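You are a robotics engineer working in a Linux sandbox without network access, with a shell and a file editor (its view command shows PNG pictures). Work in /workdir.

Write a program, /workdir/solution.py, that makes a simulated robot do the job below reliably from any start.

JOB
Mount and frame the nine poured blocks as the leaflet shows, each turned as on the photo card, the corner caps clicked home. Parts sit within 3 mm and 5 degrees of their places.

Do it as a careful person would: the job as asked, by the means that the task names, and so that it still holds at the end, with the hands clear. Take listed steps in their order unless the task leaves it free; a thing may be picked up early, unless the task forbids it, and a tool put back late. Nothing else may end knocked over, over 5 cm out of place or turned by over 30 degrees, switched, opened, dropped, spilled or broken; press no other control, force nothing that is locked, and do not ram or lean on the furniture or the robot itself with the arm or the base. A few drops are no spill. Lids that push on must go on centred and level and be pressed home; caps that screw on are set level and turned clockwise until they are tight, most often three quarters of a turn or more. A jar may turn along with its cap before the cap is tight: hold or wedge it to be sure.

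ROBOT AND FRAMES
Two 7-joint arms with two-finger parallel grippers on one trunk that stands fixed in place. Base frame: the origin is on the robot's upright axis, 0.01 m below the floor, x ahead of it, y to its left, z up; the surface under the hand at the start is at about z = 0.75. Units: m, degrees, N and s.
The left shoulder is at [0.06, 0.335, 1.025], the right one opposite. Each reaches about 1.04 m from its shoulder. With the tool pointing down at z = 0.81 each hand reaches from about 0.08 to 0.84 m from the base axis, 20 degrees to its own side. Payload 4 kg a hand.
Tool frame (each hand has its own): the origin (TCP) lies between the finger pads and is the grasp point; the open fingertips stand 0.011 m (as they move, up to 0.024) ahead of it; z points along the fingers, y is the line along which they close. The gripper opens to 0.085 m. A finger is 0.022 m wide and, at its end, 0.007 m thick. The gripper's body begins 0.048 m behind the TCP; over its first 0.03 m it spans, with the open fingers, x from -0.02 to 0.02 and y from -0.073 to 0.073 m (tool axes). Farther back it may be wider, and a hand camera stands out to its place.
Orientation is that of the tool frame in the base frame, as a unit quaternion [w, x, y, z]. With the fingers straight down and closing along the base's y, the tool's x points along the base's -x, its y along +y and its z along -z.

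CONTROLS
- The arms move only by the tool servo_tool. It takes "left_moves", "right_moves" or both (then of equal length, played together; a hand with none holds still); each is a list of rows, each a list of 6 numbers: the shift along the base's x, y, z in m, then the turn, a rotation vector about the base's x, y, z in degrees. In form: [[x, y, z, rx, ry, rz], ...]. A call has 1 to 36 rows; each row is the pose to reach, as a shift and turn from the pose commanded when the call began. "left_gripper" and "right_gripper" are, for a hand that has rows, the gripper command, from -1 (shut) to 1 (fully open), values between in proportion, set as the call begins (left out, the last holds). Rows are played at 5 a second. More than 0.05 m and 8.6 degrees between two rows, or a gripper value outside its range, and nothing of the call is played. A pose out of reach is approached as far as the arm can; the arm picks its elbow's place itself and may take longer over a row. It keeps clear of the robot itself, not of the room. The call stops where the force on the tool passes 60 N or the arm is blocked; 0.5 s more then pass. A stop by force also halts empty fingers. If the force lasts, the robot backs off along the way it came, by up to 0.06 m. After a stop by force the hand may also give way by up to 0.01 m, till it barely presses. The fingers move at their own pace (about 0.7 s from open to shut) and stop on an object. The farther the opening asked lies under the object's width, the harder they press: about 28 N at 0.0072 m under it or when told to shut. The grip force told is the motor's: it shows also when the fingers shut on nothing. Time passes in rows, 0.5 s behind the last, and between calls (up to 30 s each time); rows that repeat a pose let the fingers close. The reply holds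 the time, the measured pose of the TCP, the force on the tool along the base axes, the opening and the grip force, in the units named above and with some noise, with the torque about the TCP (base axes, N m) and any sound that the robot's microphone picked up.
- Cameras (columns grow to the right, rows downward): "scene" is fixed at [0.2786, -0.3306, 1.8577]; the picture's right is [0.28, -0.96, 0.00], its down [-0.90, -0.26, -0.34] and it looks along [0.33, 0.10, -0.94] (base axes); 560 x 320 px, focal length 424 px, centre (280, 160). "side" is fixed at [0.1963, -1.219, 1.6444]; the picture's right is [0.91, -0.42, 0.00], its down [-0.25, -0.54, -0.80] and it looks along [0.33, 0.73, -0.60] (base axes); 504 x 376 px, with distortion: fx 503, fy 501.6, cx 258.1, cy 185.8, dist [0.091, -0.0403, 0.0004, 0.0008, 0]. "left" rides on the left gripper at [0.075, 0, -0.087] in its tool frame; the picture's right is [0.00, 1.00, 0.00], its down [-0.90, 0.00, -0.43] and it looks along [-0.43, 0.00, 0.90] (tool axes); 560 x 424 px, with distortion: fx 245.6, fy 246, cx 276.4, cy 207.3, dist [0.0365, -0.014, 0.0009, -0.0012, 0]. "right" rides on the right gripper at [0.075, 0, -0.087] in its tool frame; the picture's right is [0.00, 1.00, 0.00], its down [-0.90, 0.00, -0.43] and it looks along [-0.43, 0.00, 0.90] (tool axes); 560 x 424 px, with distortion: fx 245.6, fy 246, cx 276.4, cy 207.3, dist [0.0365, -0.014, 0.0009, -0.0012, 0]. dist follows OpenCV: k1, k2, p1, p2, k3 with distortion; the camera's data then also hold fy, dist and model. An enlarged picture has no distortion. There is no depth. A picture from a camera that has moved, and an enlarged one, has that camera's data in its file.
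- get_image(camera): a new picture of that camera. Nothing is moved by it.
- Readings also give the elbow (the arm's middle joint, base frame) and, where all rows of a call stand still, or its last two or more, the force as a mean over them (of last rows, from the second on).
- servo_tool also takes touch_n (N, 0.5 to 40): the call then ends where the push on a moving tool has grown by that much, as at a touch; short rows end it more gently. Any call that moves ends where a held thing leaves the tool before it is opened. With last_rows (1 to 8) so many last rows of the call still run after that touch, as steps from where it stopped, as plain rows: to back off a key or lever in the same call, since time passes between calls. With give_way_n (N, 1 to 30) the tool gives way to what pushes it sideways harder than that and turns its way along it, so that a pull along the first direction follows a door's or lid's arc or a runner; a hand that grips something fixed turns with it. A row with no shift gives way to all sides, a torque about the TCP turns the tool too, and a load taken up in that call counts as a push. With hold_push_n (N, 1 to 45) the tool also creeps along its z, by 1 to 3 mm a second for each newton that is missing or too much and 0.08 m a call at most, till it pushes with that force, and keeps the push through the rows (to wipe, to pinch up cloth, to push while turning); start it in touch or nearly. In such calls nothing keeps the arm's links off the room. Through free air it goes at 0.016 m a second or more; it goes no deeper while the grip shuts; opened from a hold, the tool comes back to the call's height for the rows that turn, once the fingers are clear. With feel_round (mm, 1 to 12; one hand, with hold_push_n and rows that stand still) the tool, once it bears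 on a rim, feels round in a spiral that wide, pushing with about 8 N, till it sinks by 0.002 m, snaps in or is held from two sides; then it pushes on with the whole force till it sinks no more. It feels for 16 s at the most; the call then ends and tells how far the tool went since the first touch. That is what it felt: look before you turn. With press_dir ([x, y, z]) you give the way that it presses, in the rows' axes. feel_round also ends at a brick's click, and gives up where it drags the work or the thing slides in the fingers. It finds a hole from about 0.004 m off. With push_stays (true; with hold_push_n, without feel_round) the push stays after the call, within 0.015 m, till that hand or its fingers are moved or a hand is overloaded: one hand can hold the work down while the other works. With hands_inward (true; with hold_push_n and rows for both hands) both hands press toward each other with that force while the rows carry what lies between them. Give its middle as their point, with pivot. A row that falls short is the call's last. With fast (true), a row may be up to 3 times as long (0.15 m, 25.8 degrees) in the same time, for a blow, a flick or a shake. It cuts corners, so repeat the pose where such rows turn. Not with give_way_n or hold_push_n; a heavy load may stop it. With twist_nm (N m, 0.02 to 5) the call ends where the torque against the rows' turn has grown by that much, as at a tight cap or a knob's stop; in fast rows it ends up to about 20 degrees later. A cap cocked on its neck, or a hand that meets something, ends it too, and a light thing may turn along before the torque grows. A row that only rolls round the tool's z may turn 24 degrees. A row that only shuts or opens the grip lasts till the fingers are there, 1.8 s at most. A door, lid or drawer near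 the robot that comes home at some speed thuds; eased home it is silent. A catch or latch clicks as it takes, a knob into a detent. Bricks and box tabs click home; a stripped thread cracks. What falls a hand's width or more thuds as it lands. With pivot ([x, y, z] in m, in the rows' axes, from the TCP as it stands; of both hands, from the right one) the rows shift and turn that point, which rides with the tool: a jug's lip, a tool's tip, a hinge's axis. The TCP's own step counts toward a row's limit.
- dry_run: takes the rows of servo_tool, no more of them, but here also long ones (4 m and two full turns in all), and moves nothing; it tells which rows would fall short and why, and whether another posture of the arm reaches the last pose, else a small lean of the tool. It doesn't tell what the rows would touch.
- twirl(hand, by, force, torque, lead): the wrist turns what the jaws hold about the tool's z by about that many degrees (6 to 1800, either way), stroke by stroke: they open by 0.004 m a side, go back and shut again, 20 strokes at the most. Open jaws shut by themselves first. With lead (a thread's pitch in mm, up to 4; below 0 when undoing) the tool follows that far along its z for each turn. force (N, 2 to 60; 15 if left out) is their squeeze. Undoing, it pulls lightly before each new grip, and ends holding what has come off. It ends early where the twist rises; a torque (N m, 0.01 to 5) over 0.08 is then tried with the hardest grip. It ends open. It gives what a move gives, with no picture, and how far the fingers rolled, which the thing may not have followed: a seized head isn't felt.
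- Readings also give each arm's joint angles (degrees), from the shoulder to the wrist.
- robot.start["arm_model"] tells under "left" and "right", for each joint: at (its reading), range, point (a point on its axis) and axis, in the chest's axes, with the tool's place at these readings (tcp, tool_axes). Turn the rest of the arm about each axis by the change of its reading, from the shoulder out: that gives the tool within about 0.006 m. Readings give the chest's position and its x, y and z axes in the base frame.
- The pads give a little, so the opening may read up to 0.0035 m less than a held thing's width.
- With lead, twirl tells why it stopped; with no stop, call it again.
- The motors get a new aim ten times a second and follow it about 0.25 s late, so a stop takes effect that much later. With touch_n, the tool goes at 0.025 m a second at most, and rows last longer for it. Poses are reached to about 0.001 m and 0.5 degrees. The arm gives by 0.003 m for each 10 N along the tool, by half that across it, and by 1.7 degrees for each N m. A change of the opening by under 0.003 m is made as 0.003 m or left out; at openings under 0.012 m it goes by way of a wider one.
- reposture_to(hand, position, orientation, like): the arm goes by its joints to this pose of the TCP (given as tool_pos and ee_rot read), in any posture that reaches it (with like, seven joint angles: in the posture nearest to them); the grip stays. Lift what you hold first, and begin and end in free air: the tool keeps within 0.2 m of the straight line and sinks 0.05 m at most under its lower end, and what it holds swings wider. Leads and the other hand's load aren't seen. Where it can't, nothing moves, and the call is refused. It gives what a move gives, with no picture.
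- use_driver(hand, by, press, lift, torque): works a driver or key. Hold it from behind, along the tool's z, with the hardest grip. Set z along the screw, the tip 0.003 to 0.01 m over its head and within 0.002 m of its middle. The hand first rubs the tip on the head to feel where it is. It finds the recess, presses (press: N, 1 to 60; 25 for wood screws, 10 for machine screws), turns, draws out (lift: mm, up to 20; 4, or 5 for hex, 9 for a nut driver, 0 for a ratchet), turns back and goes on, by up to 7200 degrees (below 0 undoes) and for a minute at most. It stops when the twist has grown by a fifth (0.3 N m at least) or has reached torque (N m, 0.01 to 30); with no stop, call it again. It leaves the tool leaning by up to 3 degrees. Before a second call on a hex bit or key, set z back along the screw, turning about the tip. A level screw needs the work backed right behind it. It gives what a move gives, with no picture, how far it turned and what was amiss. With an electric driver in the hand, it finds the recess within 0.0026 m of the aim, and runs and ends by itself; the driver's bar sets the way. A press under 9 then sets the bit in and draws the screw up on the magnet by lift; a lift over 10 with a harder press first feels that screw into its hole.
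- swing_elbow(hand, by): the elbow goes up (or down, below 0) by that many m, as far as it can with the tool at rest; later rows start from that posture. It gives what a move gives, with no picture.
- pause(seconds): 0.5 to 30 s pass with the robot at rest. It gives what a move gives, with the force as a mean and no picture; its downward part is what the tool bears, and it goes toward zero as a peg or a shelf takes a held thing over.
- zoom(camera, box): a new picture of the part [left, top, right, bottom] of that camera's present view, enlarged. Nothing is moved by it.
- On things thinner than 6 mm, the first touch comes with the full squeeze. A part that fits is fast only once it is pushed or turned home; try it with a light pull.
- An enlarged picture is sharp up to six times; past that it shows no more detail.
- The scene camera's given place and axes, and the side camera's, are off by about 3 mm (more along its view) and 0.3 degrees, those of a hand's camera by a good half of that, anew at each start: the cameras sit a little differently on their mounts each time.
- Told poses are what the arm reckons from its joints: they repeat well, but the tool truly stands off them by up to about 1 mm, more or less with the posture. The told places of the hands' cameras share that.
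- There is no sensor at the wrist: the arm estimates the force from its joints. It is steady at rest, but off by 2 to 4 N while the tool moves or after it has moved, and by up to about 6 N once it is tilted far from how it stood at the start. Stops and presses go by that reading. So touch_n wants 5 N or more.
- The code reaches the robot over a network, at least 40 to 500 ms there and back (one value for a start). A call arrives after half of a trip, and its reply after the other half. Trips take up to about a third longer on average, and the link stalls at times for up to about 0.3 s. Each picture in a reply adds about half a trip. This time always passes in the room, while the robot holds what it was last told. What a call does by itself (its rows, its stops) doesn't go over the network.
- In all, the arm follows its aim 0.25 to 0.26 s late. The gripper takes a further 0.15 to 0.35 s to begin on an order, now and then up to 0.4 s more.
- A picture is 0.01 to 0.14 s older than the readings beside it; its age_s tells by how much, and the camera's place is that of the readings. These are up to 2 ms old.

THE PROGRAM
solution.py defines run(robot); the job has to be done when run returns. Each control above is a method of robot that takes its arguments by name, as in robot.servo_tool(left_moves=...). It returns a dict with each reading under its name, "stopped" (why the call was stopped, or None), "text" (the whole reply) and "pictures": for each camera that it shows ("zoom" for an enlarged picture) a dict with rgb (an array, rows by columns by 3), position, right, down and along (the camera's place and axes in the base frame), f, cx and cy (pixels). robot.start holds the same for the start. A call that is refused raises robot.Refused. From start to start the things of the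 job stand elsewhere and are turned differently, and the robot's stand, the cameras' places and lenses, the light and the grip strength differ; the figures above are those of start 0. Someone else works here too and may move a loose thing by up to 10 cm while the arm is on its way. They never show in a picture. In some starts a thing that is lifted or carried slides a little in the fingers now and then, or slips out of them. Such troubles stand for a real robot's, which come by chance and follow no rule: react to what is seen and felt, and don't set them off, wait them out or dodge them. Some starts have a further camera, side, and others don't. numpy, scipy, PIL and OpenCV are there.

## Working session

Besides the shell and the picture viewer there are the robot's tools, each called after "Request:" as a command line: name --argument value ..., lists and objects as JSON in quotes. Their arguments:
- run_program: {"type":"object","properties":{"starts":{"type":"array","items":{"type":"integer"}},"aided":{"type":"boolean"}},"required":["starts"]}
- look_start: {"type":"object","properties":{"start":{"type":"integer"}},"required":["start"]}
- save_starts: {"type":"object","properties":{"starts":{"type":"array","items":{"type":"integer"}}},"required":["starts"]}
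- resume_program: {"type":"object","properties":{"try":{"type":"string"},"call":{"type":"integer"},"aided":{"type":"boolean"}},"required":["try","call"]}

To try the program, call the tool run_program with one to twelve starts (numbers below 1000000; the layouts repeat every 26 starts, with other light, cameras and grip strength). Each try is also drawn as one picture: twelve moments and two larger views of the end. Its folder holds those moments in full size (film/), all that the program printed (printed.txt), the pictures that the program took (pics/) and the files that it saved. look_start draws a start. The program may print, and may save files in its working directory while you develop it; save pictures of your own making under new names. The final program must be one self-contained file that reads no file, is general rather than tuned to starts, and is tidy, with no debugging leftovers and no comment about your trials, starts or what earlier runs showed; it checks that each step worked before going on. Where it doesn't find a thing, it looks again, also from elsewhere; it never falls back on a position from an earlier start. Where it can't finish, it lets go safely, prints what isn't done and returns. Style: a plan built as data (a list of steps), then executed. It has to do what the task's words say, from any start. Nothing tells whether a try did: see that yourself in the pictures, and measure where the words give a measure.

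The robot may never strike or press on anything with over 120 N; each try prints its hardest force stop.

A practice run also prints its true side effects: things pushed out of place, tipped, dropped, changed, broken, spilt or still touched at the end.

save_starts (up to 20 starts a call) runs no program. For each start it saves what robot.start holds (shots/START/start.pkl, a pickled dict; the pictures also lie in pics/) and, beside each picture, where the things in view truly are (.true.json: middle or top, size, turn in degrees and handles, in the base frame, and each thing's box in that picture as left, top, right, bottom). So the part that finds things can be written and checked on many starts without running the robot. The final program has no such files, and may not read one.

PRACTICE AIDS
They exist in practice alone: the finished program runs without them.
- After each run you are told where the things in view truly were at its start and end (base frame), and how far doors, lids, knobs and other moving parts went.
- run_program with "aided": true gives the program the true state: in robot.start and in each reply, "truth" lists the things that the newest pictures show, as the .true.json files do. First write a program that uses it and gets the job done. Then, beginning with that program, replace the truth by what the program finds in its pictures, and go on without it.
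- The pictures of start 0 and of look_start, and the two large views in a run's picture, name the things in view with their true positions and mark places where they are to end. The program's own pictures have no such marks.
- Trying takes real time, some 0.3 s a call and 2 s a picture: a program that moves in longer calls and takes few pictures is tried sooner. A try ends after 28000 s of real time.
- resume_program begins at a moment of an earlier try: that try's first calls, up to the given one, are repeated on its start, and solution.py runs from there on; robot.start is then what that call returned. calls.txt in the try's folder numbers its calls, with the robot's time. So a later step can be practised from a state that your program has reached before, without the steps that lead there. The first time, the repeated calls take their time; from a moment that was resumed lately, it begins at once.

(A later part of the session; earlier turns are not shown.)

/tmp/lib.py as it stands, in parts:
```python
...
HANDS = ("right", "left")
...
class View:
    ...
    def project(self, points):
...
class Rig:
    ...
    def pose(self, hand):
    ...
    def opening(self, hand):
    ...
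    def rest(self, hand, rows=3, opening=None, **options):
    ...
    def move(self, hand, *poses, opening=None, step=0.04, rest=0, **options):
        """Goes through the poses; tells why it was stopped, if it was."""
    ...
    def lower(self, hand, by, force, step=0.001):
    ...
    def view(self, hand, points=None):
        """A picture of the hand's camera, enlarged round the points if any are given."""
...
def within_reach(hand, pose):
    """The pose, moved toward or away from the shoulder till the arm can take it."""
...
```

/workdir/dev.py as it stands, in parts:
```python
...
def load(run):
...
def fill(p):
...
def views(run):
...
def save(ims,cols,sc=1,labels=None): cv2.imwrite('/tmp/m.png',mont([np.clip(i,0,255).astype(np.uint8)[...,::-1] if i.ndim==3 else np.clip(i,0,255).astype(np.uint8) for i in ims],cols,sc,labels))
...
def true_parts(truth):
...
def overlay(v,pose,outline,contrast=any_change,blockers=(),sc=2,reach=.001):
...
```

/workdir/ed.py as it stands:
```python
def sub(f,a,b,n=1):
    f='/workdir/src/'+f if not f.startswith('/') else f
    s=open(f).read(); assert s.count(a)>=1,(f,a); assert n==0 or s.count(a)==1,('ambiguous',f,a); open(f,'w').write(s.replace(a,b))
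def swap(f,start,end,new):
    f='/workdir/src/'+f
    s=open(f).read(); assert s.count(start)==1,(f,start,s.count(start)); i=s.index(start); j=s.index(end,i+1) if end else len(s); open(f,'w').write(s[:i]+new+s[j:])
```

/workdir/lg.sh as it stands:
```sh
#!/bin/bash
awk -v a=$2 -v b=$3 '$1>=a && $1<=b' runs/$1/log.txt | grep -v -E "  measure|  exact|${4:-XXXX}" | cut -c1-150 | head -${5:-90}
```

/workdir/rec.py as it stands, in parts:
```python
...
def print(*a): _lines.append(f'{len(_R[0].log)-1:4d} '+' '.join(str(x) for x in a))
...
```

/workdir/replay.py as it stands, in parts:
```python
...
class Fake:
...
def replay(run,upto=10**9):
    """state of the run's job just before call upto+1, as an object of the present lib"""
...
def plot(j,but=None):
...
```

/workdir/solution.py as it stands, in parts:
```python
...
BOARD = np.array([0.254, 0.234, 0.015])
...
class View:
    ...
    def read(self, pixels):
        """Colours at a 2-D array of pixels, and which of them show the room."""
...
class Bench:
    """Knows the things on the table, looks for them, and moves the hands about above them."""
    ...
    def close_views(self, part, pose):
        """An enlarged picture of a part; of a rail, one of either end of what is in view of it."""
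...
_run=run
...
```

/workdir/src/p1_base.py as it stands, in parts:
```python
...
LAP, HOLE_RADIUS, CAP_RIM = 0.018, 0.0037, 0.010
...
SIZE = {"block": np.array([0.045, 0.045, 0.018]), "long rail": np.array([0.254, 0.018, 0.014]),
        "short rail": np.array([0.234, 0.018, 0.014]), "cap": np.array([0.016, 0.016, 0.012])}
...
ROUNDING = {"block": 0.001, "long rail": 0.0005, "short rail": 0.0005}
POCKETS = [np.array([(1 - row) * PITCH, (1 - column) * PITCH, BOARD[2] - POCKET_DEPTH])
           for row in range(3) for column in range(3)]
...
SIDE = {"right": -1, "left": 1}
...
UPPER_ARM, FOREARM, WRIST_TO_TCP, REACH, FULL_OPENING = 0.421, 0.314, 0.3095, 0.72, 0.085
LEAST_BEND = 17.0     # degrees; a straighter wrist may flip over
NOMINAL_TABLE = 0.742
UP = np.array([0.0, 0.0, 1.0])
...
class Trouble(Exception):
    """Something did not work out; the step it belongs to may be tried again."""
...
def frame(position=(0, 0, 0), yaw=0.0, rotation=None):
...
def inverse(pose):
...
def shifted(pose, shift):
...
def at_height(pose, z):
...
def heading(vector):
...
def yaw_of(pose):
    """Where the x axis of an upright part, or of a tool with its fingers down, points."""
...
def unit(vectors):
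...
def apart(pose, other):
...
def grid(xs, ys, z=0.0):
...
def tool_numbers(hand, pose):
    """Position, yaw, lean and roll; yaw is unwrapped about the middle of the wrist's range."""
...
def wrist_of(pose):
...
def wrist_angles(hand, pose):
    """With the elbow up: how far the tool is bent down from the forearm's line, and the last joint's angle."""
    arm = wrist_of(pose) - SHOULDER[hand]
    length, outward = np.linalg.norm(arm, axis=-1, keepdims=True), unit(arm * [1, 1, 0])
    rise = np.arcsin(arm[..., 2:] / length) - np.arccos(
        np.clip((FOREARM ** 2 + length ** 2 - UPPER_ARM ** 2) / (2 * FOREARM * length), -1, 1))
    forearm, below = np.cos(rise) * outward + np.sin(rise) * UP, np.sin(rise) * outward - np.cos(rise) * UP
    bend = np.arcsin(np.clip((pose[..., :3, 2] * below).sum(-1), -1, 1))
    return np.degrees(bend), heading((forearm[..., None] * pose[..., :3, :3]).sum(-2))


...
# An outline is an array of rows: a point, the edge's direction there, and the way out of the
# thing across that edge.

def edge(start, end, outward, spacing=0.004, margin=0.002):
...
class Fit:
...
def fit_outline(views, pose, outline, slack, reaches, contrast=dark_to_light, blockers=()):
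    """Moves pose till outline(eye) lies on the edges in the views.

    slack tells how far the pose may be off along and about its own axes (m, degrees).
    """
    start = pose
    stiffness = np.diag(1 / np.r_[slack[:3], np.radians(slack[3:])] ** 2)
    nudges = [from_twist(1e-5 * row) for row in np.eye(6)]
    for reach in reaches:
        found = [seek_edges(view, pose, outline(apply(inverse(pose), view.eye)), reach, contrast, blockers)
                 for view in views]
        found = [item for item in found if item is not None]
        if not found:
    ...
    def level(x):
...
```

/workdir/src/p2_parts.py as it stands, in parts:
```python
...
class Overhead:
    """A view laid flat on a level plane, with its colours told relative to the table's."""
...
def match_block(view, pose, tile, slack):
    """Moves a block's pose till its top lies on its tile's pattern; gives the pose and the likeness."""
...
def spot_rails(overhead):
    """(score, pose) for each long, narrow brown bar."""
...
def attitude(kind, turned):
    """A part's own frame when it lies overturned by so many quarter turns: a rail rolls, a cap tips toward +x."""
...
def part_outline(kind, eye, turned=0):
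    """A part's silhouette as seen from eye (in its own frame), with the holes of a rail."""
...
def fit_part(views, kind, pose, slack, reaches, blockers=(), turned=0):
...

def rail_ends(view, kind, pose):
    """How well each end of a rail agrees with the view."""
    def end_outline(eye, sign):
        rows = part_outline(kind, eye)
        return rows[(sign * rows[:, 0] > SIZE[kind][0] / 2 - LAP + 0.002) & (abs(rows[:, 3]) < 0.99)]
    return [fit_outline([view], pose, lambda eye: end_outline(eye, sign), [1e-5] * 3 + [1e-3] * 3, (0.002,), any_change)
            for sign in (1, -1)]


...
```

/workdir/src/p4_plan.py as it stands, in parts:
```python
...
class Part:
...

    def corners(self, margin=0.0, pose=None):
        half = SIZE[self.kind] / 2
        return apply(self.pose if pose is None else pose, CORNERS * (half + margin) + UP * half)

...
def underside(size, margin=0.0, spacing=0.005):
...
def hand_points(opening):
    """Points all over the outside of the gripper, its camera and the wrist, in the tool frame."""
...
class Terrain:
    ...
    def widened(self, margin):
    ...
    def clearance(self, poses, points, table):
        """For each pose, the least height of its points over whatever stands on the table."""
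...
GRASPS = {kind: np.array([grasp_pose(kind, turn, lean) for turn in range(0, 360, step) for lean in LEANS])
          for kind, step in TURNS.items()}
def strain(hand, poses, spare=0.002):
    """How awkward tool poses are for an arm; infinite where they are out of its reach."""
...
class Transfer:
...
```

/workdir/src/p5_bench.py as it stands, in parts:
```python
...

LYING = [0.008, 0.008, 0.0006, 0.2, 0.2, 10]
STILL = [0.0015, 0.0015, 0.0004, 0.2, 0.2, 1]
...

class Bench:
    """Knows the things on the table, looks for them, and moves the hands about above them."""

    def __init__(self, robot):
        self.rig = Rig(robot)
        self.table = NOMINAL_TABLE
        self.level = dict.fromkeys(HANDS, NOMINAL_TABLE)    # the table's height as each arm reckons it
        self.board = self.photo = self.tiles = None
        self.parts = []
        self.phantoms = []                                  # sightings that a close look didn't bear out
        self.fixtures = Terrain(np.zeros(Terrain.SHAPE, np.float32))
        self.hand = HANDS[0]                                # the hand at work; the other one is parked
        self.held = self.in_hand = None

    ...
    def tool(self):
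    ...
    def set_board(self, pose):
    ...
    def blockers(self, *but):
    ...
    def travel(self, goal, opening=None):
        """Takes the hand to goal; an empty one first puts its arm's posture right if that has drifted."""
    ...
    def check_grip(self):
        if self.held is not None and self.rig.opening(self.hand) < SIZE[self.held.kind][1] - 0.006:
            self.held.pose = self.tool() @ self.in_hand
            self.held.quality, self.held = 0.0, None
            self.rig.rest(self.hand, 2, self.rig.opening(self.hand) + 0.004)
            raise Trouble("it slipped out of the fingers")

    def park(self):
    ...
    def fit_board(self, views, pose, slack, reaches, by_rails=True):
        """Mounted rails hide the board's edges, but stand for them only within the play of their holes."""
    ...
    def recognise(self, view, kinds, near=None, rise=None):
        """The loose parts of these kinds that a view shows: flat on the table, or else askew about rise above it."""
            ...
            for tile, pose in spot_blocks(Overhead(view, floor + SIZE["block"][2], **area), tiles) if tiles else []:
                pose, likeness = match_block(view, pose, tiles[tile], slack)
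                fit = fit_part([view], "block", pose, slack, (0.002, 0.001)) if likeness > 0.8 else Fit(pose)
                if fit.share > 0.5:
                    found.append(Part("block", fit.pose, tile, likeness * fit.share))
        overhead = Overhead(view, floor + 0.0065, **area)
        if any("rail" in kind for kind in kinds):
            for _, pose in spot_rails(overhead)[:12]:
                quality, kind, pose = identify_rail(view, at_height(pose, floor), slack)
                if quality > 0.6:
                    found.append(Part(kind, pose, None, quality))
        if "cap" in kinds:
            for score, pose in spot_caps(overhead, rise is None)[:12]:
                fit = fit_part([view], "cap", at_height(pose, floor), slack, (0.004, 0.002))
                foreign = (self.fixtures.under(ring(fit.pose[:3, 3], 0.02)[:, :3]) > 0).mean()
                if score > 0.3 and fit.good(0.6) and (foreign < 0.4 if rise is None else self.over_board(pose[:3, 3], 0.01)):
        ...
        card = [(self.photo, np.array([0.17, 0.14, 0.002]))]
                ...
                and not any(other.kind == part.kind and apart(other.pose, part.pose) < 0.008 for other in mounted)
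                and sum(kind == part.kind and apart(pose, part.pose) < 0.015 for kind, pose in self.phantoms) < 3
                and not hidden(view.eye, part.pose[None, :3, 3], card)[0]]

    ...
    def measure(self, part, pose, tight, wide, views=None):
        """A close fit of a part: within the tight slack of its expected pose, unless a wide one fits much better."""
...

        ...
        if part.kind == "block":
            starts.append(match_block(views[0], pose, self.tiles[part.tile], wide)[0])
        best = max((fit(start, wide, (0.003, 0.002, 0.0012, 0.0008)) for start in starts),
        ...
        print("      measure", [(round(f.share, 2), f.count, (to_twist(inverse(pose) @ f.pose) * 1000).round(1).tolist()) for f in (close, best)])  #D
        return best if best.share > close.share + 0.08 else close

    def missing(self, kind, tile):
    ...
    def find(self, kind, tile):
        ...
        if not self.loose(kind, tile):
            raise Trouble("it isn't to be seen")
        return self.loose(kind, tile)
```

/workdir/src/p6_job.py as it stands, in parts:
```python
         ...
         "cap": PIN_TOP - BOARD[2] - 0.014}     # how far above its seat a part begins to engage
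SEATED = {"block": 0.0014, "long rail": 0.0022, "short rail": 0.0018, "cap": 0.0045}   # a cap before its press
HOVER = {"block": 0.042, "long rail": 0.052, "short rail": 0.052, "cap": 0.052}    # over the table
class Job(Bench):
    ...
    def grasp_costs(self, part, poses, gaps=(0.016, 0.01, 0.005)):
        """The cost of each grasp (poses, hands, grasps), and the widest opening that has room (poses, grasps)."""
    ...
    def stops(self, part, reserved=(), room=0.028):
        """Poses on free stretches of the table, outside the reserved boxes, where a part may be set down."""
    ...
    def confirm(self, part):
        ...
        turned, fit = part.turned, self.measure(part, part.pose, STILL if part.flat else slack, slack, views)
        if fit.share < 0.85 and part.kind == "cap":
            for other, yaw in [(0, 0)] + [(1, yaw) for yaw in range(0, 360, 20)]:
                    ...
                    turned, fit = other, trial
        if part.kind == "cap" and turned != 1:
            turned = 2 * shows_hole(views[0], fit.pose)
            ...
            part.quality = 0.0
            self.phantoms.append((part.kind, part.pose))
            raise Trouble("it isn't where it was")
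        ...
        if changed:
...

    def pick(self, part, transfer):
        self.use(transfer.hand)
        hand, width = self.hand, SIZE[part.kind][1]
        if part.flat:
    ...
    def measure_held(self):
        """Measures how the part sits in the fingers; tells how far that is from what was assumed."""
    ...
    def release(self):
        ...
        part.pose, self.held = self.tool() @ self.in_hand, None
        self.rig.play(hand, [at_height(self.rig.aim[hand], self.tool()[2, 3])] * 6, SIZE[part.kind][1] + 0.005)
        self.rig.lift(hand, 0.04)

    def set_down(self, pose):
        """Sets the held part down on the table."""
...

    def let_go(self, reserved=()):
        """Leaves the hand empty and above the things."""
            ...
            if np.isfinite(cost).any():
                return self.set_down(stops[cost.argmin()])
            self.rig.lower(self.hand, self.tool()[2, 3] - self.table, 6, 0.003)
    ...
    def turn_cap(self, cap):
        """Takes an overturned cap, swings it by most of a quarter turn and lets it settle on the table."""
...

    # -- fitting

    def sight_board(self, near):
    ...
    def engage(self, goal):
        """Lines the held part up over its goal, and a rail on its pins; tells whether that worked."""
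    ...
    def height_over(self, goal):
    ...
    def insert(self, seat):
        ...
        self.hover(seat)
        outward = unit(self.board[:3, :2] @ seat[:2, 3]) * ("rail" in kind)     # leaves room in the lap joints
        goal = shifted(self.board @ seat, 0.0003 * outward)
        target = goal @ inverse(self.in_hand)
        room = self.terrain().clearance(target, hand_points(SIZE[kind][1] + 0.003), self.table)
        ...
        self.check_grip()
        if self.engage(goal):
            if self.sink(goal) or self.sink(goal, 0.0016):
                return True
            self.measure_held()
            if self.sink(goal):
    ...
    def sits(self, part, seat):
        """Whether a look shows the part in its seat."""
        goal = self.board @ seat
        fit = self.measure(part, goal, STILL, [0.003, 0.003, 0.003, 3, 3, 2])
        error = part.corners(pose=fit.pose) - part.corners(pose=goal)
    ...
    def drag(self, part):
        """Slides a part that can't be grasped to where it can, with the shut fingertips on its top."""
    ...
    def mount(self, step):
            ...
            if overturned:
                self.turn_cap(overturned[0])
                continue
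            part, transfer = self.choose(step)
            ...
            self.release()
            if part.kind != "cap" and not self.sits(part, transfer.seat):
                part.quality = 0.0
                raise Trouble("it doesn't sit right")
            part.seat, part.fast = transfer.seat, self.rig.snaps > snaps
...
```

View /tmp/m.png

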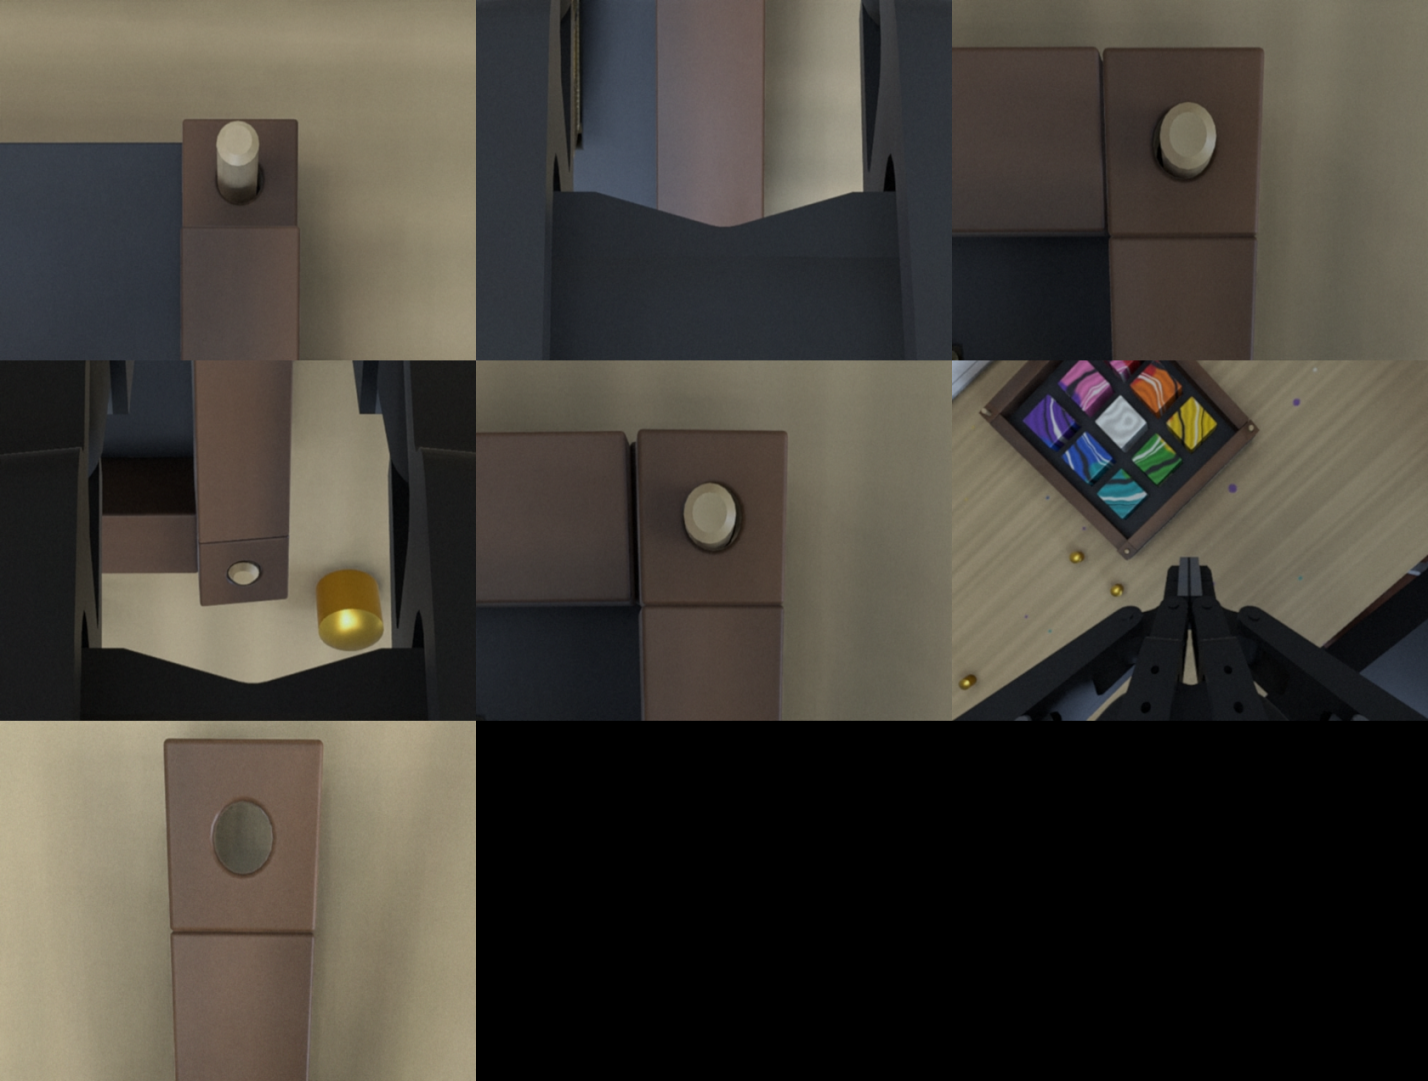

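```bash
cd /workdir && ./lg.sh 017_start28 118 150 'hole' 40; ./lg.sh 017_start63 156 176 'hole' 20;  python3 - <<'E'
from dev import *
log=load('runs/017_start28'); print([j['range'] for j in log[0][2]['arm_model']['left']['joints']] if 'joints' in log[0][2]['arm_model']['left'] else log[0][2]['arm_model']['left'].keys())
for c in (121,125,129,133): print([(t['centre'],t['yaw']) for t in log[c][2].get('truth',[]) if 'pink' in t['name']])
log=load('runs/017_start63')
for c in (167,): print([(t['centre'],t['yaw'],t['tilt']) for t in log[c][2].get('truth',[]) if 'blue' in t['name']])
ims=[]
for run,cs in (('runs/017_start28',(121,123,125,133,134,135)),('runs/017_start63',(163,167))):
    log=load(run)
    for c in cs:
        for p in log[c][2]['pictures'].values(): ims.append(cv2.resize(fill(p)['rgb'],(560,424)))
save(ims,3,.7)
E
grep -h -B0 -E "rail [0-9]|down" runs/01[57]_*/log.txt | awk '/rail [0-9]/{s=$2} /down/{if(s!="")printf "%s:%s ",s,$4; s=""}'
```

```text
 119   route 0.2 right [ 0.699 -0.301  0.76  45.    10.     0.   ] 0.061 seat
 121    confirm 0 0.4 57 [ -2.2  -0.7   0.9   0.8  -0.5 119.4]
 121 top middle block: it isn't where it was
 121 top middle block 316.9
 123   route 0.2 right [ 0.693 -0.312  0.758 42.394  9.907 -0.038] 0.061 seat
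 125    confirm 0 0.31 37 [  1.4  -0.3  -0.   -0.1  -0.  -33.2]
 125 top middle block: it isn't where it was
 125 top middle block 327.1
 127   route 0.2 right [ 0.693 -0.313  0.759 42.999  9.967 -0.039] 0.061 seat
 129    confirm 0 0.31 37 [  1.9  -0.5  -0.   -0.1   0.  -39.2]
 129 top middle block: it isn't where it was
 129 top middle block 337.6
 131   route 0.8 right [  0.693  -0.308   0.749  39.694   3.951 -21.849] 0.061 seat
 133    confirm 0 0.62 64 [   5.9    1.    15.4  311.3 -637.7   38.9]
 136    grip 0.0452 38.8 [-0.7  0.  -0.  -2.5  5.9  1.4]
 140    board 0.95 399 [ 0.6 -0.2  0.2  0.   0.   0.2]
 141    held 1.0 93 [ 8.4  0.8  5.4  7.  -0.3 13. ]
 141 top middle block: it sits badly in the fingers
 143    held 1.0 93 [-0.4 -0.1 -0.7 -0.5 -5.8 -0.1]
 147 top middle block 380.4
 147   route 0.2 right [  0.573  -0.199   0.76  -14.915  10.      0.   ] 0.061 seat
 149    confirm 0 1.0 142 [-0.   0.   0.   0.  -0.5 -4.4]
 157    board 0.93 313 [ 0.7 -0.1  0.4 -0.   0.2 -0.8]
 158    held 0.94 84 [-0.1 -0.4  0.8 -0.3  7.  -1.7]
 160       align [-0.21 -0.34] 0.39 None
 161    held 0.9 75 [ -2.1   0.8  -3.  -29.5  51.9  17.4]
 162       align [-0.2   0.23] 0.28 None
 163    held 0.91 83 [-0.2 -0.2  0.3  1.   3.1 -1.5]
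 164    down 0.0 -0.5 [0.8 2.5 1.8]
 167    sits 0.98 139 [  2.1  -0.2   0.8   4.2 -99.7 -17.3]
 167 middle left block: it doesn't sit right
 167 middle left block 411.4
 173   route 0.0 left [ 0.647  0.141  0.779  7.716  4.04  -2.722] 0.061 seat
 175    confirm 0 0.98 139 [  0.1   1.    2.   48.6  54.9 -17.3]
dict_keys(['at', 'range', 'point', 'axis', 'slides', 'tcp', 'tool_axes'])
[([0.698, -0.307, 0.751], -46.0)]
[([0.698, -0.307, 0.751], -46.0)]
[([0.698, -0.307, 0.751], -46.0)]
[([0.698, -0.307, 0.751], -46.0)]
[([0.649, 0.141, 0.762], -83.0, 6)]
left:-0.2 right:-0.5 top:4.5 bottom:7.2 left:-0.8 right:-0.1 top:0.0 bottom:-0.2 left:-0.7 right:0.2 top:3.9 bottom:1.8 left:0.1 right:-0.2 top:0.5 bottom:3.5 left:-0.8 right:-0.1 top:0.5 bottom:2.4 bottom:-0.8 left:-0.9 right:-1.4 top:-0.4 bottom:-2.2 left:-0.5 right:-0.3 top:0.3 bottom:-0.5 left:-0.3 right:-0.6 top:5.6 bottom:-0.1 left:-0.9 right:-0.5 top:3.4 bottom:1.9 
```

View /tmp/m.png

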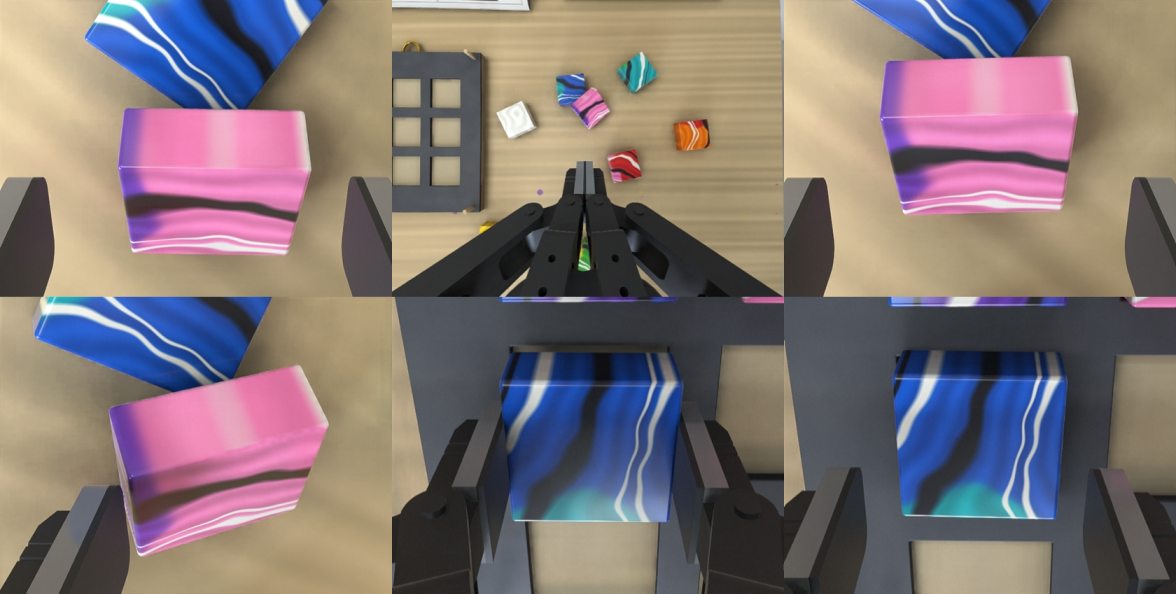

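```bash
cd /workdir && cat > moved.py <<'E'
from dev import *
for run in sys.argv[1:]:
    log=pickle.load(open(run+'/rec.pkl','rb')); last={}; st=None
    for c,(n,a,o) in enumerate(log):
        if isinstance(o,str): continue
        if 'left_tool_pos' in o: st=o
        seen={}
        for t in o.get('truth') or []:
            k=t['name']
            if 'rail' in k or 'cap' in k: continue
            p=np.array(t['centre'])
            if k in last and np.linalg.norm(p-last[k][1])>.01:
                near=min(np.linalg.norm(np.array(x[2][h+'_tool_pos'])-last[k][1]) for x in log[last[k][0]:c+1] if not isinstance(x[2],str) and 'left_tool_pos' in x[2] for h in HANDS) if c>last[k][0]+1 else 0
                if near>.045: print(run[-3:],k,last[k][0],c,last[k][1],p,round(near,2))
            last[k]=(c,p)
E
python3 moved.py runs/017_* runs/015_*; grep -E "^ 16[01] " runs/017_start63/log.txt; ./lg.sh 017_start28 104 119; python3 -c "
import pickle; print(pickle.load(open('runs/017_start28/rec.pkl','rb'))[0][2]['arm_model']['left']['range'])"
```

```text
 160       align [-0.21 -0.34] 0.39 None
 161       measure [(0.78, 69, [-0.3, 0.5, -0.4, -0.4, -3.6, -0.9]), (0.9, 75, [-2.1, 0.8, -3.0, -29.5, 51.9, 17.4])]
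 161    held 0.9 75 [ -2.1   0.8  -3.  -29.5  51.9  17.4]
 104    down 0.0 -1.8 [ 0.3 -1.6  5.9]
 107    sits 0.96 106 [ 0.8  0.2 -0.3 -0.4 -0.4  5.9]
 107 top middle block 286.6
 107   route 5.0 right [ 0.835 -0.407  0.761 21.894 19.993 -0.068] 0.061 stop
 109    confirm 0 0.99 140 [ 1.  -0.3  0.4  0.8 -0.3 -0.6]
 112    grip 0.0449 31.1 [-0.2  0.1  0.1 -0.6 -0.1 -3.3]
 115    held 0.98 92 [ 0.6 -0.1 -0.   1.5  1.4 -6.5]
 119   route 0.2 right [ 0.699 -0.301  0.76  45.    10.     0.   ] 0.061 seat
[[-175.0, 175.0], [-126.0, 126.0], [-175.0, 175.0], [2.0, 145.0], [-175.0, 175.0], [-117.0, 117.0], [-175.0, 175.0]]
```

```bash
cd /workdir && python3 - <<'E'
from replay import *
run='runs/017_start28'
log=load(run)
for c in (79,109,115,121): print([(t['name'][:5],t['centre'],t['tilt']) for t in log[c][2].get('truth',[]) if 'blue' in t['name'] or 'pink' in t['name']])
j=replay(run,107)
for p in j.parts: print(p.kind,p.tile,p.pose[:2,3].round(3),round(p.quality,2))
save([plot(j)]+[fill(list(log[c][2]['pictures'].values())[0])['rgb'] for c in (109,115)],3,.6)
E
```

```text
[('pink ', [0.839, -0.405, 0.74], 0), ('blue ', [0.77, -0.215, 0.74], 0)]
[('pink ', [0.839, -0.405, 0.74], 0), ('blue ', [0.728, -0.275, 0.74], 0)]
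[('pink ', [0.7, -0.3, 0.759], 0), ('blue ', [0.728, -0.275, 0.74], 0)]
[('pink ', [0.698, -0.307, 0.751], 36), ('blue ', [0.728, -0.275, 0.74], 0)]
block 0 [0.704 0.048] 0.9
long rail None [0.788 0.29 ] 0.87
long rail None [0.623 0.149] 0.87
block 3 [ 0.771 -0.216] 0.87
block 5 [ 0.665 -0.475] 0.86
block 8 [ 0.48  -0.167] 0.86
block 4 [ 0.674 -0.189] 0.84
cap None [0.53  0.352] 0.79
short rail None [0.789 0.463] 0.97
cap None [0.596 0.399] 0.79
cap None [0.49  0.273] 0.78
block 2 [ 0.609 -0.366] 0.78
cap None [0.803 0.211] 0.73
block 1 [ 0.839 -0.405] 0.85
block 6 [ 0.759 -0.38 ] 0.83
block 7 [ 0.457 -0.322] 0.75
short rail None [0.658 0.193] 0.84
```

```bash
cd /workdir && python3 - <<'E'
from ed import *
# wrist fold limit
sub('p1_base.py','''    bend = np.arcsin(np.clip((pose[..., :3, 2] * below).sum(-1), -1, 1))
    return np.degrees(bend), heading((forearm[..., None] * pose[..., :3, :3]).sum(-2))
''','''    bend = np.degrees(np.arcsin(np.clip((pose[..., :3, 2] * below).sum(-1), -1, 1)))
    forearm = (forearm[..., None] * pose[..., :3, :3]).sum(-2)
    return np.where(forearm[..., 2] > np.cos(np.radians(MOST_BEND)), bend, 0.0), heading(forearm)
''')
sub('p1_base.py','LEAST_BEND = 17.0     # degrees; a straighter wrist may flip over','LEAST_BEND, MOST_BEND = 17.0, 113.0     # degrees; a straighter wrist may flip over')
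sub('p1_base.py','''how far the tool is bent down from the forearm's line, and the last joint's angle."""''','''how far the tool is bent down from the forearm (zero if too far), and the last joint's angle."""''')
sub('p1_base.py','POCKETS = [','''ATTITUDES = {"block": [(0, 0)], "cap": [(0, 0)] + [(1, yaw) for yaw in range(0, 360, 20)],     # quarter turns over, yaw
             **dict.fromkeys(("long rail", "short rail"), [(0, 0), (1, 0), (1, 180), (2, 0)])}
POCKETS = [''')
# rails
swap('p2_parts.py','def rail_ends(',None,'''def rail_quality(view, kind, turned, fit):
    """How well a rail agrees with the view, all over and at its worse end."""
    def end_outline(eye, sign):
        rows = part_outline(kind, eye, turned)
        return rows[(sign * rows[:, 0] > SIZE[kind][0] / 2 - LAP + 0.002) & (abs(rows[:, 3]) < 0.99 + turned)]
    ends = [fit_outline([view], fit.pose, lambda eye: end_outline(eye, sign), [1e-5] * 3 + [1e-3] * 3, (0.002,), any_change)
            for sign in (1, -1)]
    return fit.share * min(end.share for end in ends) * (0.9 if turned else 1.0)


def identify_rail(view, pose, slack):
    """(quality, kind, quarter turns, pose) of the rail that lies at about this pose."""
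    best = (0.0, None, 0, pose)
    for turned, yaw in ATTITUDES["long rail"]:
        for kind in ("long rail", "short rail") if best[0] < 0.85 else ():
            fit = fit_part([view], kind, pose @ frame(yaw=yaw), slack, (0.007, 0.004, 0.002), turned=turned)
            best = max(best, (rail_quality(view, kind, turned, fit), kind, turned, fit.pose), key=lambda option: option[0])
    return best


''')
sub('p5_bench.py','''                quality, kind, pose = identify_rail(view, at_height(pose, floor), slack)
                if quality > 0.6:
                    found.append(Part(kind, pose, None, quality))''','''                quality, kind, turned, pose = identify_rail(view, at_height(pose, floor), slack)
                if quality > 0.6:
                    found.append(Part(kind, pose, None, quality, turned=turned))''')
sub('p4_plan.py','''    def corners(self, margin''','''    @property
    def width(self):
        return SIZE[self.kind][2 if "rail" in self.kind and self.turned == 1 else 1]

    def corners(self, margin''')
sub('p5_bench.py','< SIZE[self.held.kind][1] - 0.006:','< self.held.width - 0.006:')
sub('p6_job.py','hand, width = self.hand, SIZE[part.kind][1]','hand, width = self.hand, part.width')
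sub('p6_job.py','* 6, SIZE[part.kind][1] + 0.005)','* 6, part.width + 0.005)')
# phantoms
sub('p5_bench.py','''                and sum(kind == part.kind and apart(pose, part.pose) < 0.015 for kind, pose in self.phantoms) < 3
''','''                and sum((kind, flat) == (part.kind, part.flat) and apart(pose, part.pose) < 0.015
                        for kind, flat, pose in self.phantoms) < 2
''')
sub('p5_bench.py','''            raise Trouble("it isn't to be seen")''','''            self.phantoms = []
            raise Trouble("it isn't to be seen")''')
swap('p6_job.py','        if fit.share < 0.85 and part.kind == "cap":','        if part.kind == "cap" and turned != 1','''        for other, yaw in ATTITUDES[part.kind] if fit.share < 0.85 else ():
            trial = fit_part(views, part.kind, part.pose @ frame(yaw=yaw), np.r_[slack[:5], 15], (0.004, 0.002, 0.001),
                             self.blockers(part), other)
            if trial.share > fit.share + 0.1 * (other != turned):
                turned, fit = other, trial
''')
sub('p6_job.py','self.phantoms.append((part.kind, part.pose))','self.phantoms.append((part.kind, part.flat, part.pose))')
# set down
swap('p6_job.py','    def set_down(','    def let_go(','''    def set_down(self, pose, reserved=()):
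        """Sets the held part down on the table, elsewhere if it meets something there."""
        part, pose = self.held, at_height(pose, self.level[self.hand])
        self.travel(shifted(pose @ inverse(self.in_hand), UP * 0.024))
        try:
            self.measure_held()
        except Trouble:
            part.quality = 0.0
        if not self.rig.move(self.hand, shifted(pose @ inverse(self.in_hand), UP * 0.008), step=0.004, touch_n=10):
            self.rig.lower(self.hand, 0.015, 6)
        self.check_grip()
        if self.height_over(pose) > 0.006 and len(reserved) < 20:
            return self.let_go([*reserved, (shifted(pose, UP * 0.01), SIZE[part.kind] / 2 + [0.03, 0.03, 0])])
        self.release()
        part.pose, part.flat = frame(np.r_[part.pose[:2, 3], pose[2, 3]], yaw_of(part.pose)), True
        return None

''')
sub('p6_job.py','return self.set_down(stops[cost.argmin()])','return self.set_down(stops[cost.argmin()], reserved)')
sub('p6_job.py','''    # -- fitting
''','''    def roll_rail(self, rail):
        """Rolls an overturned rail a quarter turn back by passing it between the hands, which lean apart."""
        (cost,), (openings,) = self.grasp_costs(rail, [rail.pose])
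        if not np.isfinite(cost.min()):
            return self.drag(rail)
        number, choice = np.unravel_index(cost.argmin(), cost.shape)
        giver, taker, grasp = HANDS[number], HANDS[1 - number], GRASPS[rail.kind][choice]
        behind = shifted(grasp, [-0.06 / grasp[0, 0], 0, 0])
        before, after = (attitude(rail.kind, rail.turned - 0.5) @ inverse(attitude(rail.kind, rail.turned - k)) for k in (0, 1))
        places = np.array([frame(spot + UP * z, yaw) for z in (0.025, 0.045, 0.07) for yaw in range(0, 360, 15)
                           for spot in grid(np.arange(0.42, 0.75, 0.04), np.arange(-0.36, 0.37, 0.04), self.table).reshape(-1, 3)])
        tools, terrain = {giver: places @ before @ grasp, taker: places @ after @ behind}, self.terrain(rail).widened(0.02)
        room = terrain.clearance(places, underside(SIZE[rail.kind], spacing=0.02), self.table)
        cost = 8 * np.linalg.norm((places - rail.pose)[:, :3, 3] * [1, 1, 8], axis=1) + 3 * (room < 1)
        cost[(room < 0.01) | ((wrist_of(tools["left"]) - wrist_of(tools["right"]))[:, 1] < 0.27)] = np.inf
        for hand, poses in tools.items():
            cost += strain(hand, poses, 0.01) + strain(hand, poses @ frame(-UP * 0.07))
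            cost[terrain.clearance(poses, hand_points(0.04), self.table) < 0.008] = np.inf
        if not np.isfinite(cost.min()):
            raise Trouble("there is no room to turn it")
        print("   roll", giver, np.isfinite(cost).sum(), [tool_numbers(h, tools[h][cost.argmin()]).round(3) for h in tools])  #D
        self.pick(rail, Transfer(giver, grasp, openings[choice]))
        self.travel(tools[giver][cost.argmin()])
        self.measure_held()
        self.hand_over(self.tool() @ self.in_hand @ inverse(before) @ after, behind)
        return self.let_go()

    def hand_over(self, pose, grasp):
        """The other hand takes the held rail, which it sees at pose, by its other two faces."""
        rail, giver, taker = self.held, self.hand, HANDS[1 - HANDS.index(self.hand)]
        target, width = pose @ grasp, sum(SIZE[rail.kind][1:]) - rail.width
        approach, taken = target @ frame(-UP * 0.07), False
        if not self.rig.move(taker, within_reach(taker, shifted(approach, UP * 0.16)), approach, opening=0.036):
            self.rig.move(taker, target, step=0.005, rest=2, touch_n=10)
            self.rig.rest(taker, 7, width - 0.009)
            taken = self.rig.opening(taker) > width - 0.005
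        self.held, self.hand = None, giver if taken else taker
        try:
            self.rig.rest(self.hand, 6, 0.036)
            away = self.rig.aim[self.hand] @ frame(-UP * 0.07)
            self.rig.move(self.hand, away, within_reach(self.hand, shifted(away, [0, 0.05 * SIDE[self.hand], 0.16])), step=0.02)
            self.park()
        finally:
            self.held, self.hand = rail, taker if taken else giver
            if taken:
                self.in_hand, rail.turned = inverse(grasp), rail.turned - 1
        self.check_grip()

    # -- fitting
''')
sub('p6_job.py','                self.turn_cap(overturned[0])\n','                (self.turn_cap if step.kind == "cap" else self.roll_rail)(overturned[0])\n')
# lap joints
sub('p6_job.py','"short rail": 0.0018,','"short rail": 0.0013,')
sub('p6_job.py','''        outward = unit(self.board[:3, :2] @ seat[:2, 3]) * ("rail" in kind)     # leaves room in the lap joints
        goal = shifted(self.board @ seat, 0.0003 * outward)
''','''        goal = self.board @ seat
''')
sub('p6_job.py','''        if self.engage(goal):
''','''        if self.engage(goal):
            if kind == "short rail":    # outward against its pins, clear of the long rails' shoulders
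                self.rig.move(hand, shifted(self.rig.aim[hand], 0.0017 * unit(self.board[:3, :2] @ seat[:2, 3])), rest=2)
''')
sub('p6_job.py','''            if part.kind != "cap" and not self.sits(part, transfer.seat):
                part.quality = 0.0
''','''            if part.kind != "cap" and not self.sits(part, transfer.seat):
                part.flat = False
''')
sub('p6_job.py','''        goal = self.board @ seat
        fit = self.measure(part, goal, STILL''','''        if part.kind == "short rail":
            self.set_board(self.fit_board([self.rig.view(self.hand)], self.board, STILL, (0.003, 0.0015)).pose)
        goal = self.board @ seat
        fit = self.measure(part, goal, STILL''')
E
grep -n "ENTRY" src/p6_job.py | head
```

```text
3:ENTRY = {"block": POCKET_DEPTH, "long rail": PIN_TOP - BOARD[2], "short rail": PIN_TOP - BOARD[2] - 0.007,
287:            if not self.align(goal, ENTRY[self.held.kind] + (0.004 if rail else 0.0025)):
333:        self.rig.glide(hand, shifted(target, UP * (ENTRY[kind] + 0.012)), step=0.004)
```

```bash
cd /workdir && python3 - <<'E'
from ed import *
swap('p6_job.py','        self.held, self.hand = None, giver if taken else taker','    # -- fitting','''        self.held, self.hand = None, giver if taken else taker
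        away = self.rig.aim[self.hand] @ frame(-UP * 0.07)
        above = within_reach(self.hand, shifted(away, [0, 0.05 * SIDE[self.hand], 0.16]))
        for _ in range(3):
            with contextlib.suppress(Trouble):
                if not (self.rig.rest(self.hand, 6, 0.036) or self.rig.move(self.hand, away, above, step=0.02)):
                    self.park()
                    break
        self.held, self.hand = rail, taker if taken else giver
        if taken:
            self.in_hand, rail.turned = inverse(grasp), rail.turned - 1
        self.check_grip()

''')
sub('p5_bench.py','''        return best if best.share > close.share + 0.08 else close
''','''        if best.share <= close.share + 0.08:
            return close
        if part.kind == "block":
            return max(best, close, key=lambda option: option.share + 2 * match_block(views[0], option.pose, tile, FIXED)[1])
        return best
''')
sub('p5_bench.py','''            starts.append(match_block(views[0], pose, self.tiles[part.tile], wide)[0])''','''            tile = self.tiles[part.tile]
            starts.append(match_block(views[0], pose, tile, wide)[0])''')
sub('p2_parts.py','[1e-5] * 3 + [1e-3] * 3','FIXED')
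swap('p5_bench.py','LYING = [','class Bench','')
sub('p1_base.py','''# thing across that edge.
''','''# thing across that edge. A slack tells how far a pose may be off along and about its own axes
# (m, degrees).

FIXED = [1e-5] * 3 + [1e-3] * 3
STILL = [0.0015, 0.0015, 0.0004, 0.2, 0.2, 1]
LYING = [0.008, 0.008, 0.0006, 0.2, 0.2, 10]
TUMBLED = [0.008, 0.008, 0.012, 12, 12, 10]

''')
sub('p1_base.py','''in the views.

    slack tells how far the pose may be off along and about its own axes (m, degrees).
    """''','''in the views."""''')
E
cat > t10.py <<'E'
from dev import *
import time
run='runs/017_start31'
for v in views(run):
    if 325<v.call<345:
        t0=time.time(); o=Overhead(v,.738+.0065,np.array([.42,.35]),.26)
        print(v.call,[(float(round(s,2)),p[:2,3])+(lambda r:(float(round(r[0],2)),r[1],r[2],round(yaw_of(r[3]))))(identify_rail(v,at_height(p,.738),LYING)) for s,p in spot_rails(o)[:12]],round(time.time()-t0,1))
D=pickle.load(open('/tmp/ds.pkl','rb'));t0=time.time()
for run,j,V in D:
    for v in V:
        j.hand=v.hand; j.phantoms=[]
        print(run[-2:],v.call,[(p.kind[0],p.turned,float(round(p.quality,2)))+(() if any(q.kind==p.kind and apart(q.pose,p.pose)<.006 for q in true_parts(v.truth)) else ('FALSE',)) for p in j.recognise(v,['long rail'])])
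print(time.time()-t0)
E
python3 t10.py | grep -v '\[\]$' | cut -c1-260 | head -50
```

```text
328 [(0.62, array([0.57 , 0.104]), 0.4, 'long rail', 2, -1)] 0.8
330 [(0.85, array([0.41 , 0.354]), 0.51, 'short rail', 1, -76)] 0.8
334 [(0.71, array([0.416, 0.334]), 0.05, 'short rail', 2, -77)] 0.7
336 [(0.63, array([0.57, 0.11]), 0.35, 'long rail', 0, -3)] 0.7
338 [(0.59, array([0.572, 0.11 ]), 0.39, 'short rail', 1, -3), (0.59, array([0.55 , 0.112]), 0.28, 'short rail', 2, -3)] 1.0
340 [] 0.5
342 [(0.86, array([0.41 , 0.362]), 0.38, 'long rail', 1, 104), (0.86, array([0.574, 0.126]), 0.6, 'long rail', 2, -3)] 1.0
344 [(0.58, array([0.566, 0.112]), 0.37, 'long rail', 0, -3)] 0.7
t0 62 [('s', 0, 0.8), ('s', 0, 0.79)]
t0 73 [('s', 0, 0.91), ('l', 0, 0.81), ('l', 0, 0.81), ('s', 0, 0.79)]
t0 75 [('s', 0, 0.88)]
14 62 [('l', 0, 0.83), ('l', 0, 0.91), ('s', 0, 0.87)]
14 64 [('l', 0, 0.9), ('s', 0, 0.81)]
14 71 [('l', 0, 0.92)]
14 75 [('l', 0, 0.82), ('s', 0, 0.92), ('s', 0, 0.73)]
14 77 [('l', 0, 0.79), ('s', 0, 0.97)]
36 62 [('l', 0, 0.6), ('l', 0, 0.83), ('s', 0, 0.9)]
36 71 [('l', 0, 0.78), ('l', 0, 0.57), ('s', 0, 0.8), ('s', 0, 0.84)]
36 73 [('s', 0, 0.71)]
37 72 [('l', 0, 0.9), ('s', 0, 0.88)]
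37 74 [('l', 0, 0.89)]
37 81 [('l', 0, 0.8), ('l', 0, 0.72), ('s', 0, 0.77)]
37 83 [('l', 0, 0.82), ('s', 0, 0.87)]
37 85 [('l', 0, 0.81)]
37 87 [('l', 0, 0.75)]
39 62 [('l', 0, 0.59), ('s', 0, 0.86), ('l', 0, 0.79)]
39 71 [('l', 0, 0.69), ('l', 0, 0.59), ('s', 0, 0.82), ('s', 0, 0.7)]
39 73 [('l', 0, 0.84), ('s', 0, 0.74), ('s', 0, 0.94)]
71.55288743972778
```

```bash
cd /workdir && cat > t10.py <<'E'
from dev import *
run='runs/017_start31'; ims=[]
for v in views(run):
    if v.call in (328,330,332,334,342):
        o=Overhead(v,.738+.0065,np.array([.42,.35]),.26)
        R=[fit_part([v],'short rail',frame([.412,.352,.738],y),LYING,(.007,.004,.002),turned=1) for y in (-76,104)]
        print(v.call,[(round(f.share,2),round(rail_quality(v,'short rail',1,f),2)) for f in R])
        f=max(R,key=lambda f:rail_quality(v,'short rail',1,f)); c=v.project(np.array([.412,.352,.745]))*2
        ims.append(cv2.getRectSubPix(overlay(v,f.pose,lambda e:part_outline('short rail',e,1),sc=2,reach=.002),(520,520),tuple(c)))
save(ims,3,.85)
E
python3 t10.py
```

```text
328 [(np.float64(0.97), np.float64(0.73)), (np.float64(0.7), np.float64(0.19))]
330 [(np.float64(0.71), np.float64(0.5)), (np.float64(0.67), np.float64(0.33))]
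334 [(np.float64(0.84), np.float64(0.0)), (np.float64(0.76), np.float64(0.0))]
342 [(np.float64(0.73), np.float64(0.37)), (np.float64(0.61), np.float64(0.25))]
```

View /tmp/m.png

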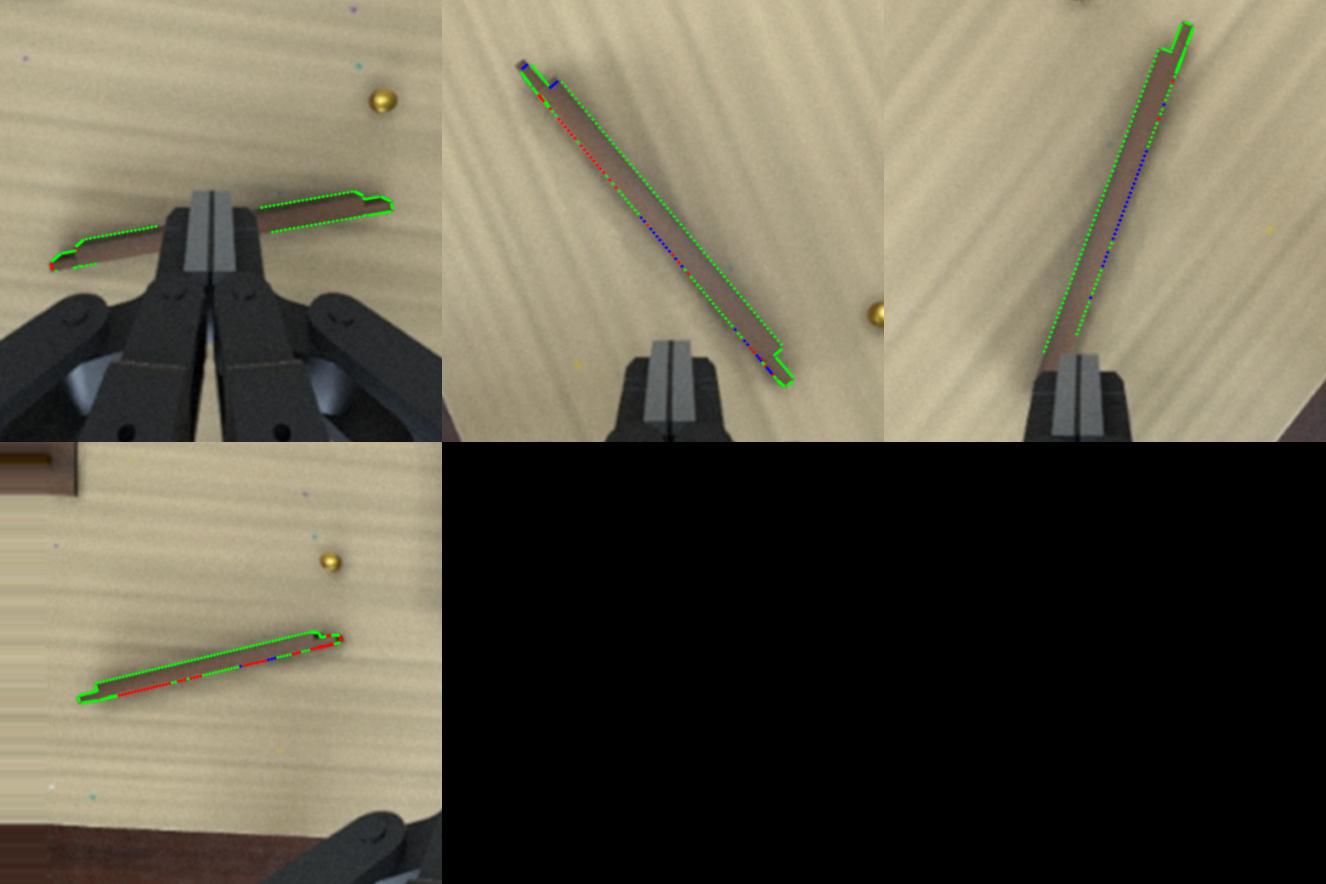

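```bash
cd /workdir && cat > mkms.py <<'E'
from replay import *
run=sys.argv[1]; upto=int(sys.argv[2])
m=types.ModuleType('old'); sys.modules['old']=m; exec(compile(open(run+'/solution.py').read(),'old','exec'),m.__dict__)
m.print=lambda *a:None
out=[]; old=m.Bench.measure
def measure(self,part,pose,tight,wide,views=None):
    views=views or self.close_views(part,pose); f=old(self,part,pose,tight,wide,views)
    vs=[]
    for v in views:
        w=object.__new__(lib.View); w.__dict__=dict(v.__dict__); del w.colours; vs.append(w)
    out.append(dict(run=run,call=self.rig.robot.k,who=sys._getframe(1).f_code.co_name,kind=part.kind,tile=part.tile,pose=pose,tight=tight,wide=wide,views=vs,result=f.pose,share=f.share,
       blockers=self.blockers(part) + [(self.board @ frame(UP * BOARD / 2), BOARD / 2 - 0.001)],pattern=None if part.tile is None else self.tiles[part.tile]))
    return f
m.Bench.measure=measure
try: m._run(Fake(run,upto))
except Done: pass
pickle.dump(out,open('/tmp/ms_'+os.path.basename(run)+'.pkl','wb'))
E
export OMP_NUM_THREADS=1 OPENBLAS_NUM_THREADS=1
(for s in 28 30 47; do python3 mkms.py runs/017_start$s $([ $s = 30 ] && echo 396 || echo 9999); done 2>&1 | tail -3) &
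sleep 3; (for s in 31 62 63; do python3 mkms.py runs/017_start$s $([ $s = 31 ] && echo 325 || echo 9999); done 2>&1 | tail -3) ; wait; ls -la /tmp/ms_*
```

```text
-rw-r--r-- 1 agent agent 96436701 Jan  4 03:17 /tmp/ms_017_start28.pkl
-rw-r--r-- 1 agent agent 84099832 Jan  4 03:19 /tmp/ms_017_start30.pkl
-rw-r--r-- 1 agent agent 68989969 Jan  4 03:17 /tmp/ms_017_start31.pkl
-rw-r--r-- 1 agent agent 88869223 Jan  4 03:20 /tmp/ms_017_start47.pkl
-rw-r--r-- 1 agent agent 86974154 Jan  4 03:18 /tmp/ms_017_start62.pkl
-rw-r--r-- 1 agent agent 95495583 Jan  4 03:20 /tmp/ms_017_start63.pkl
```

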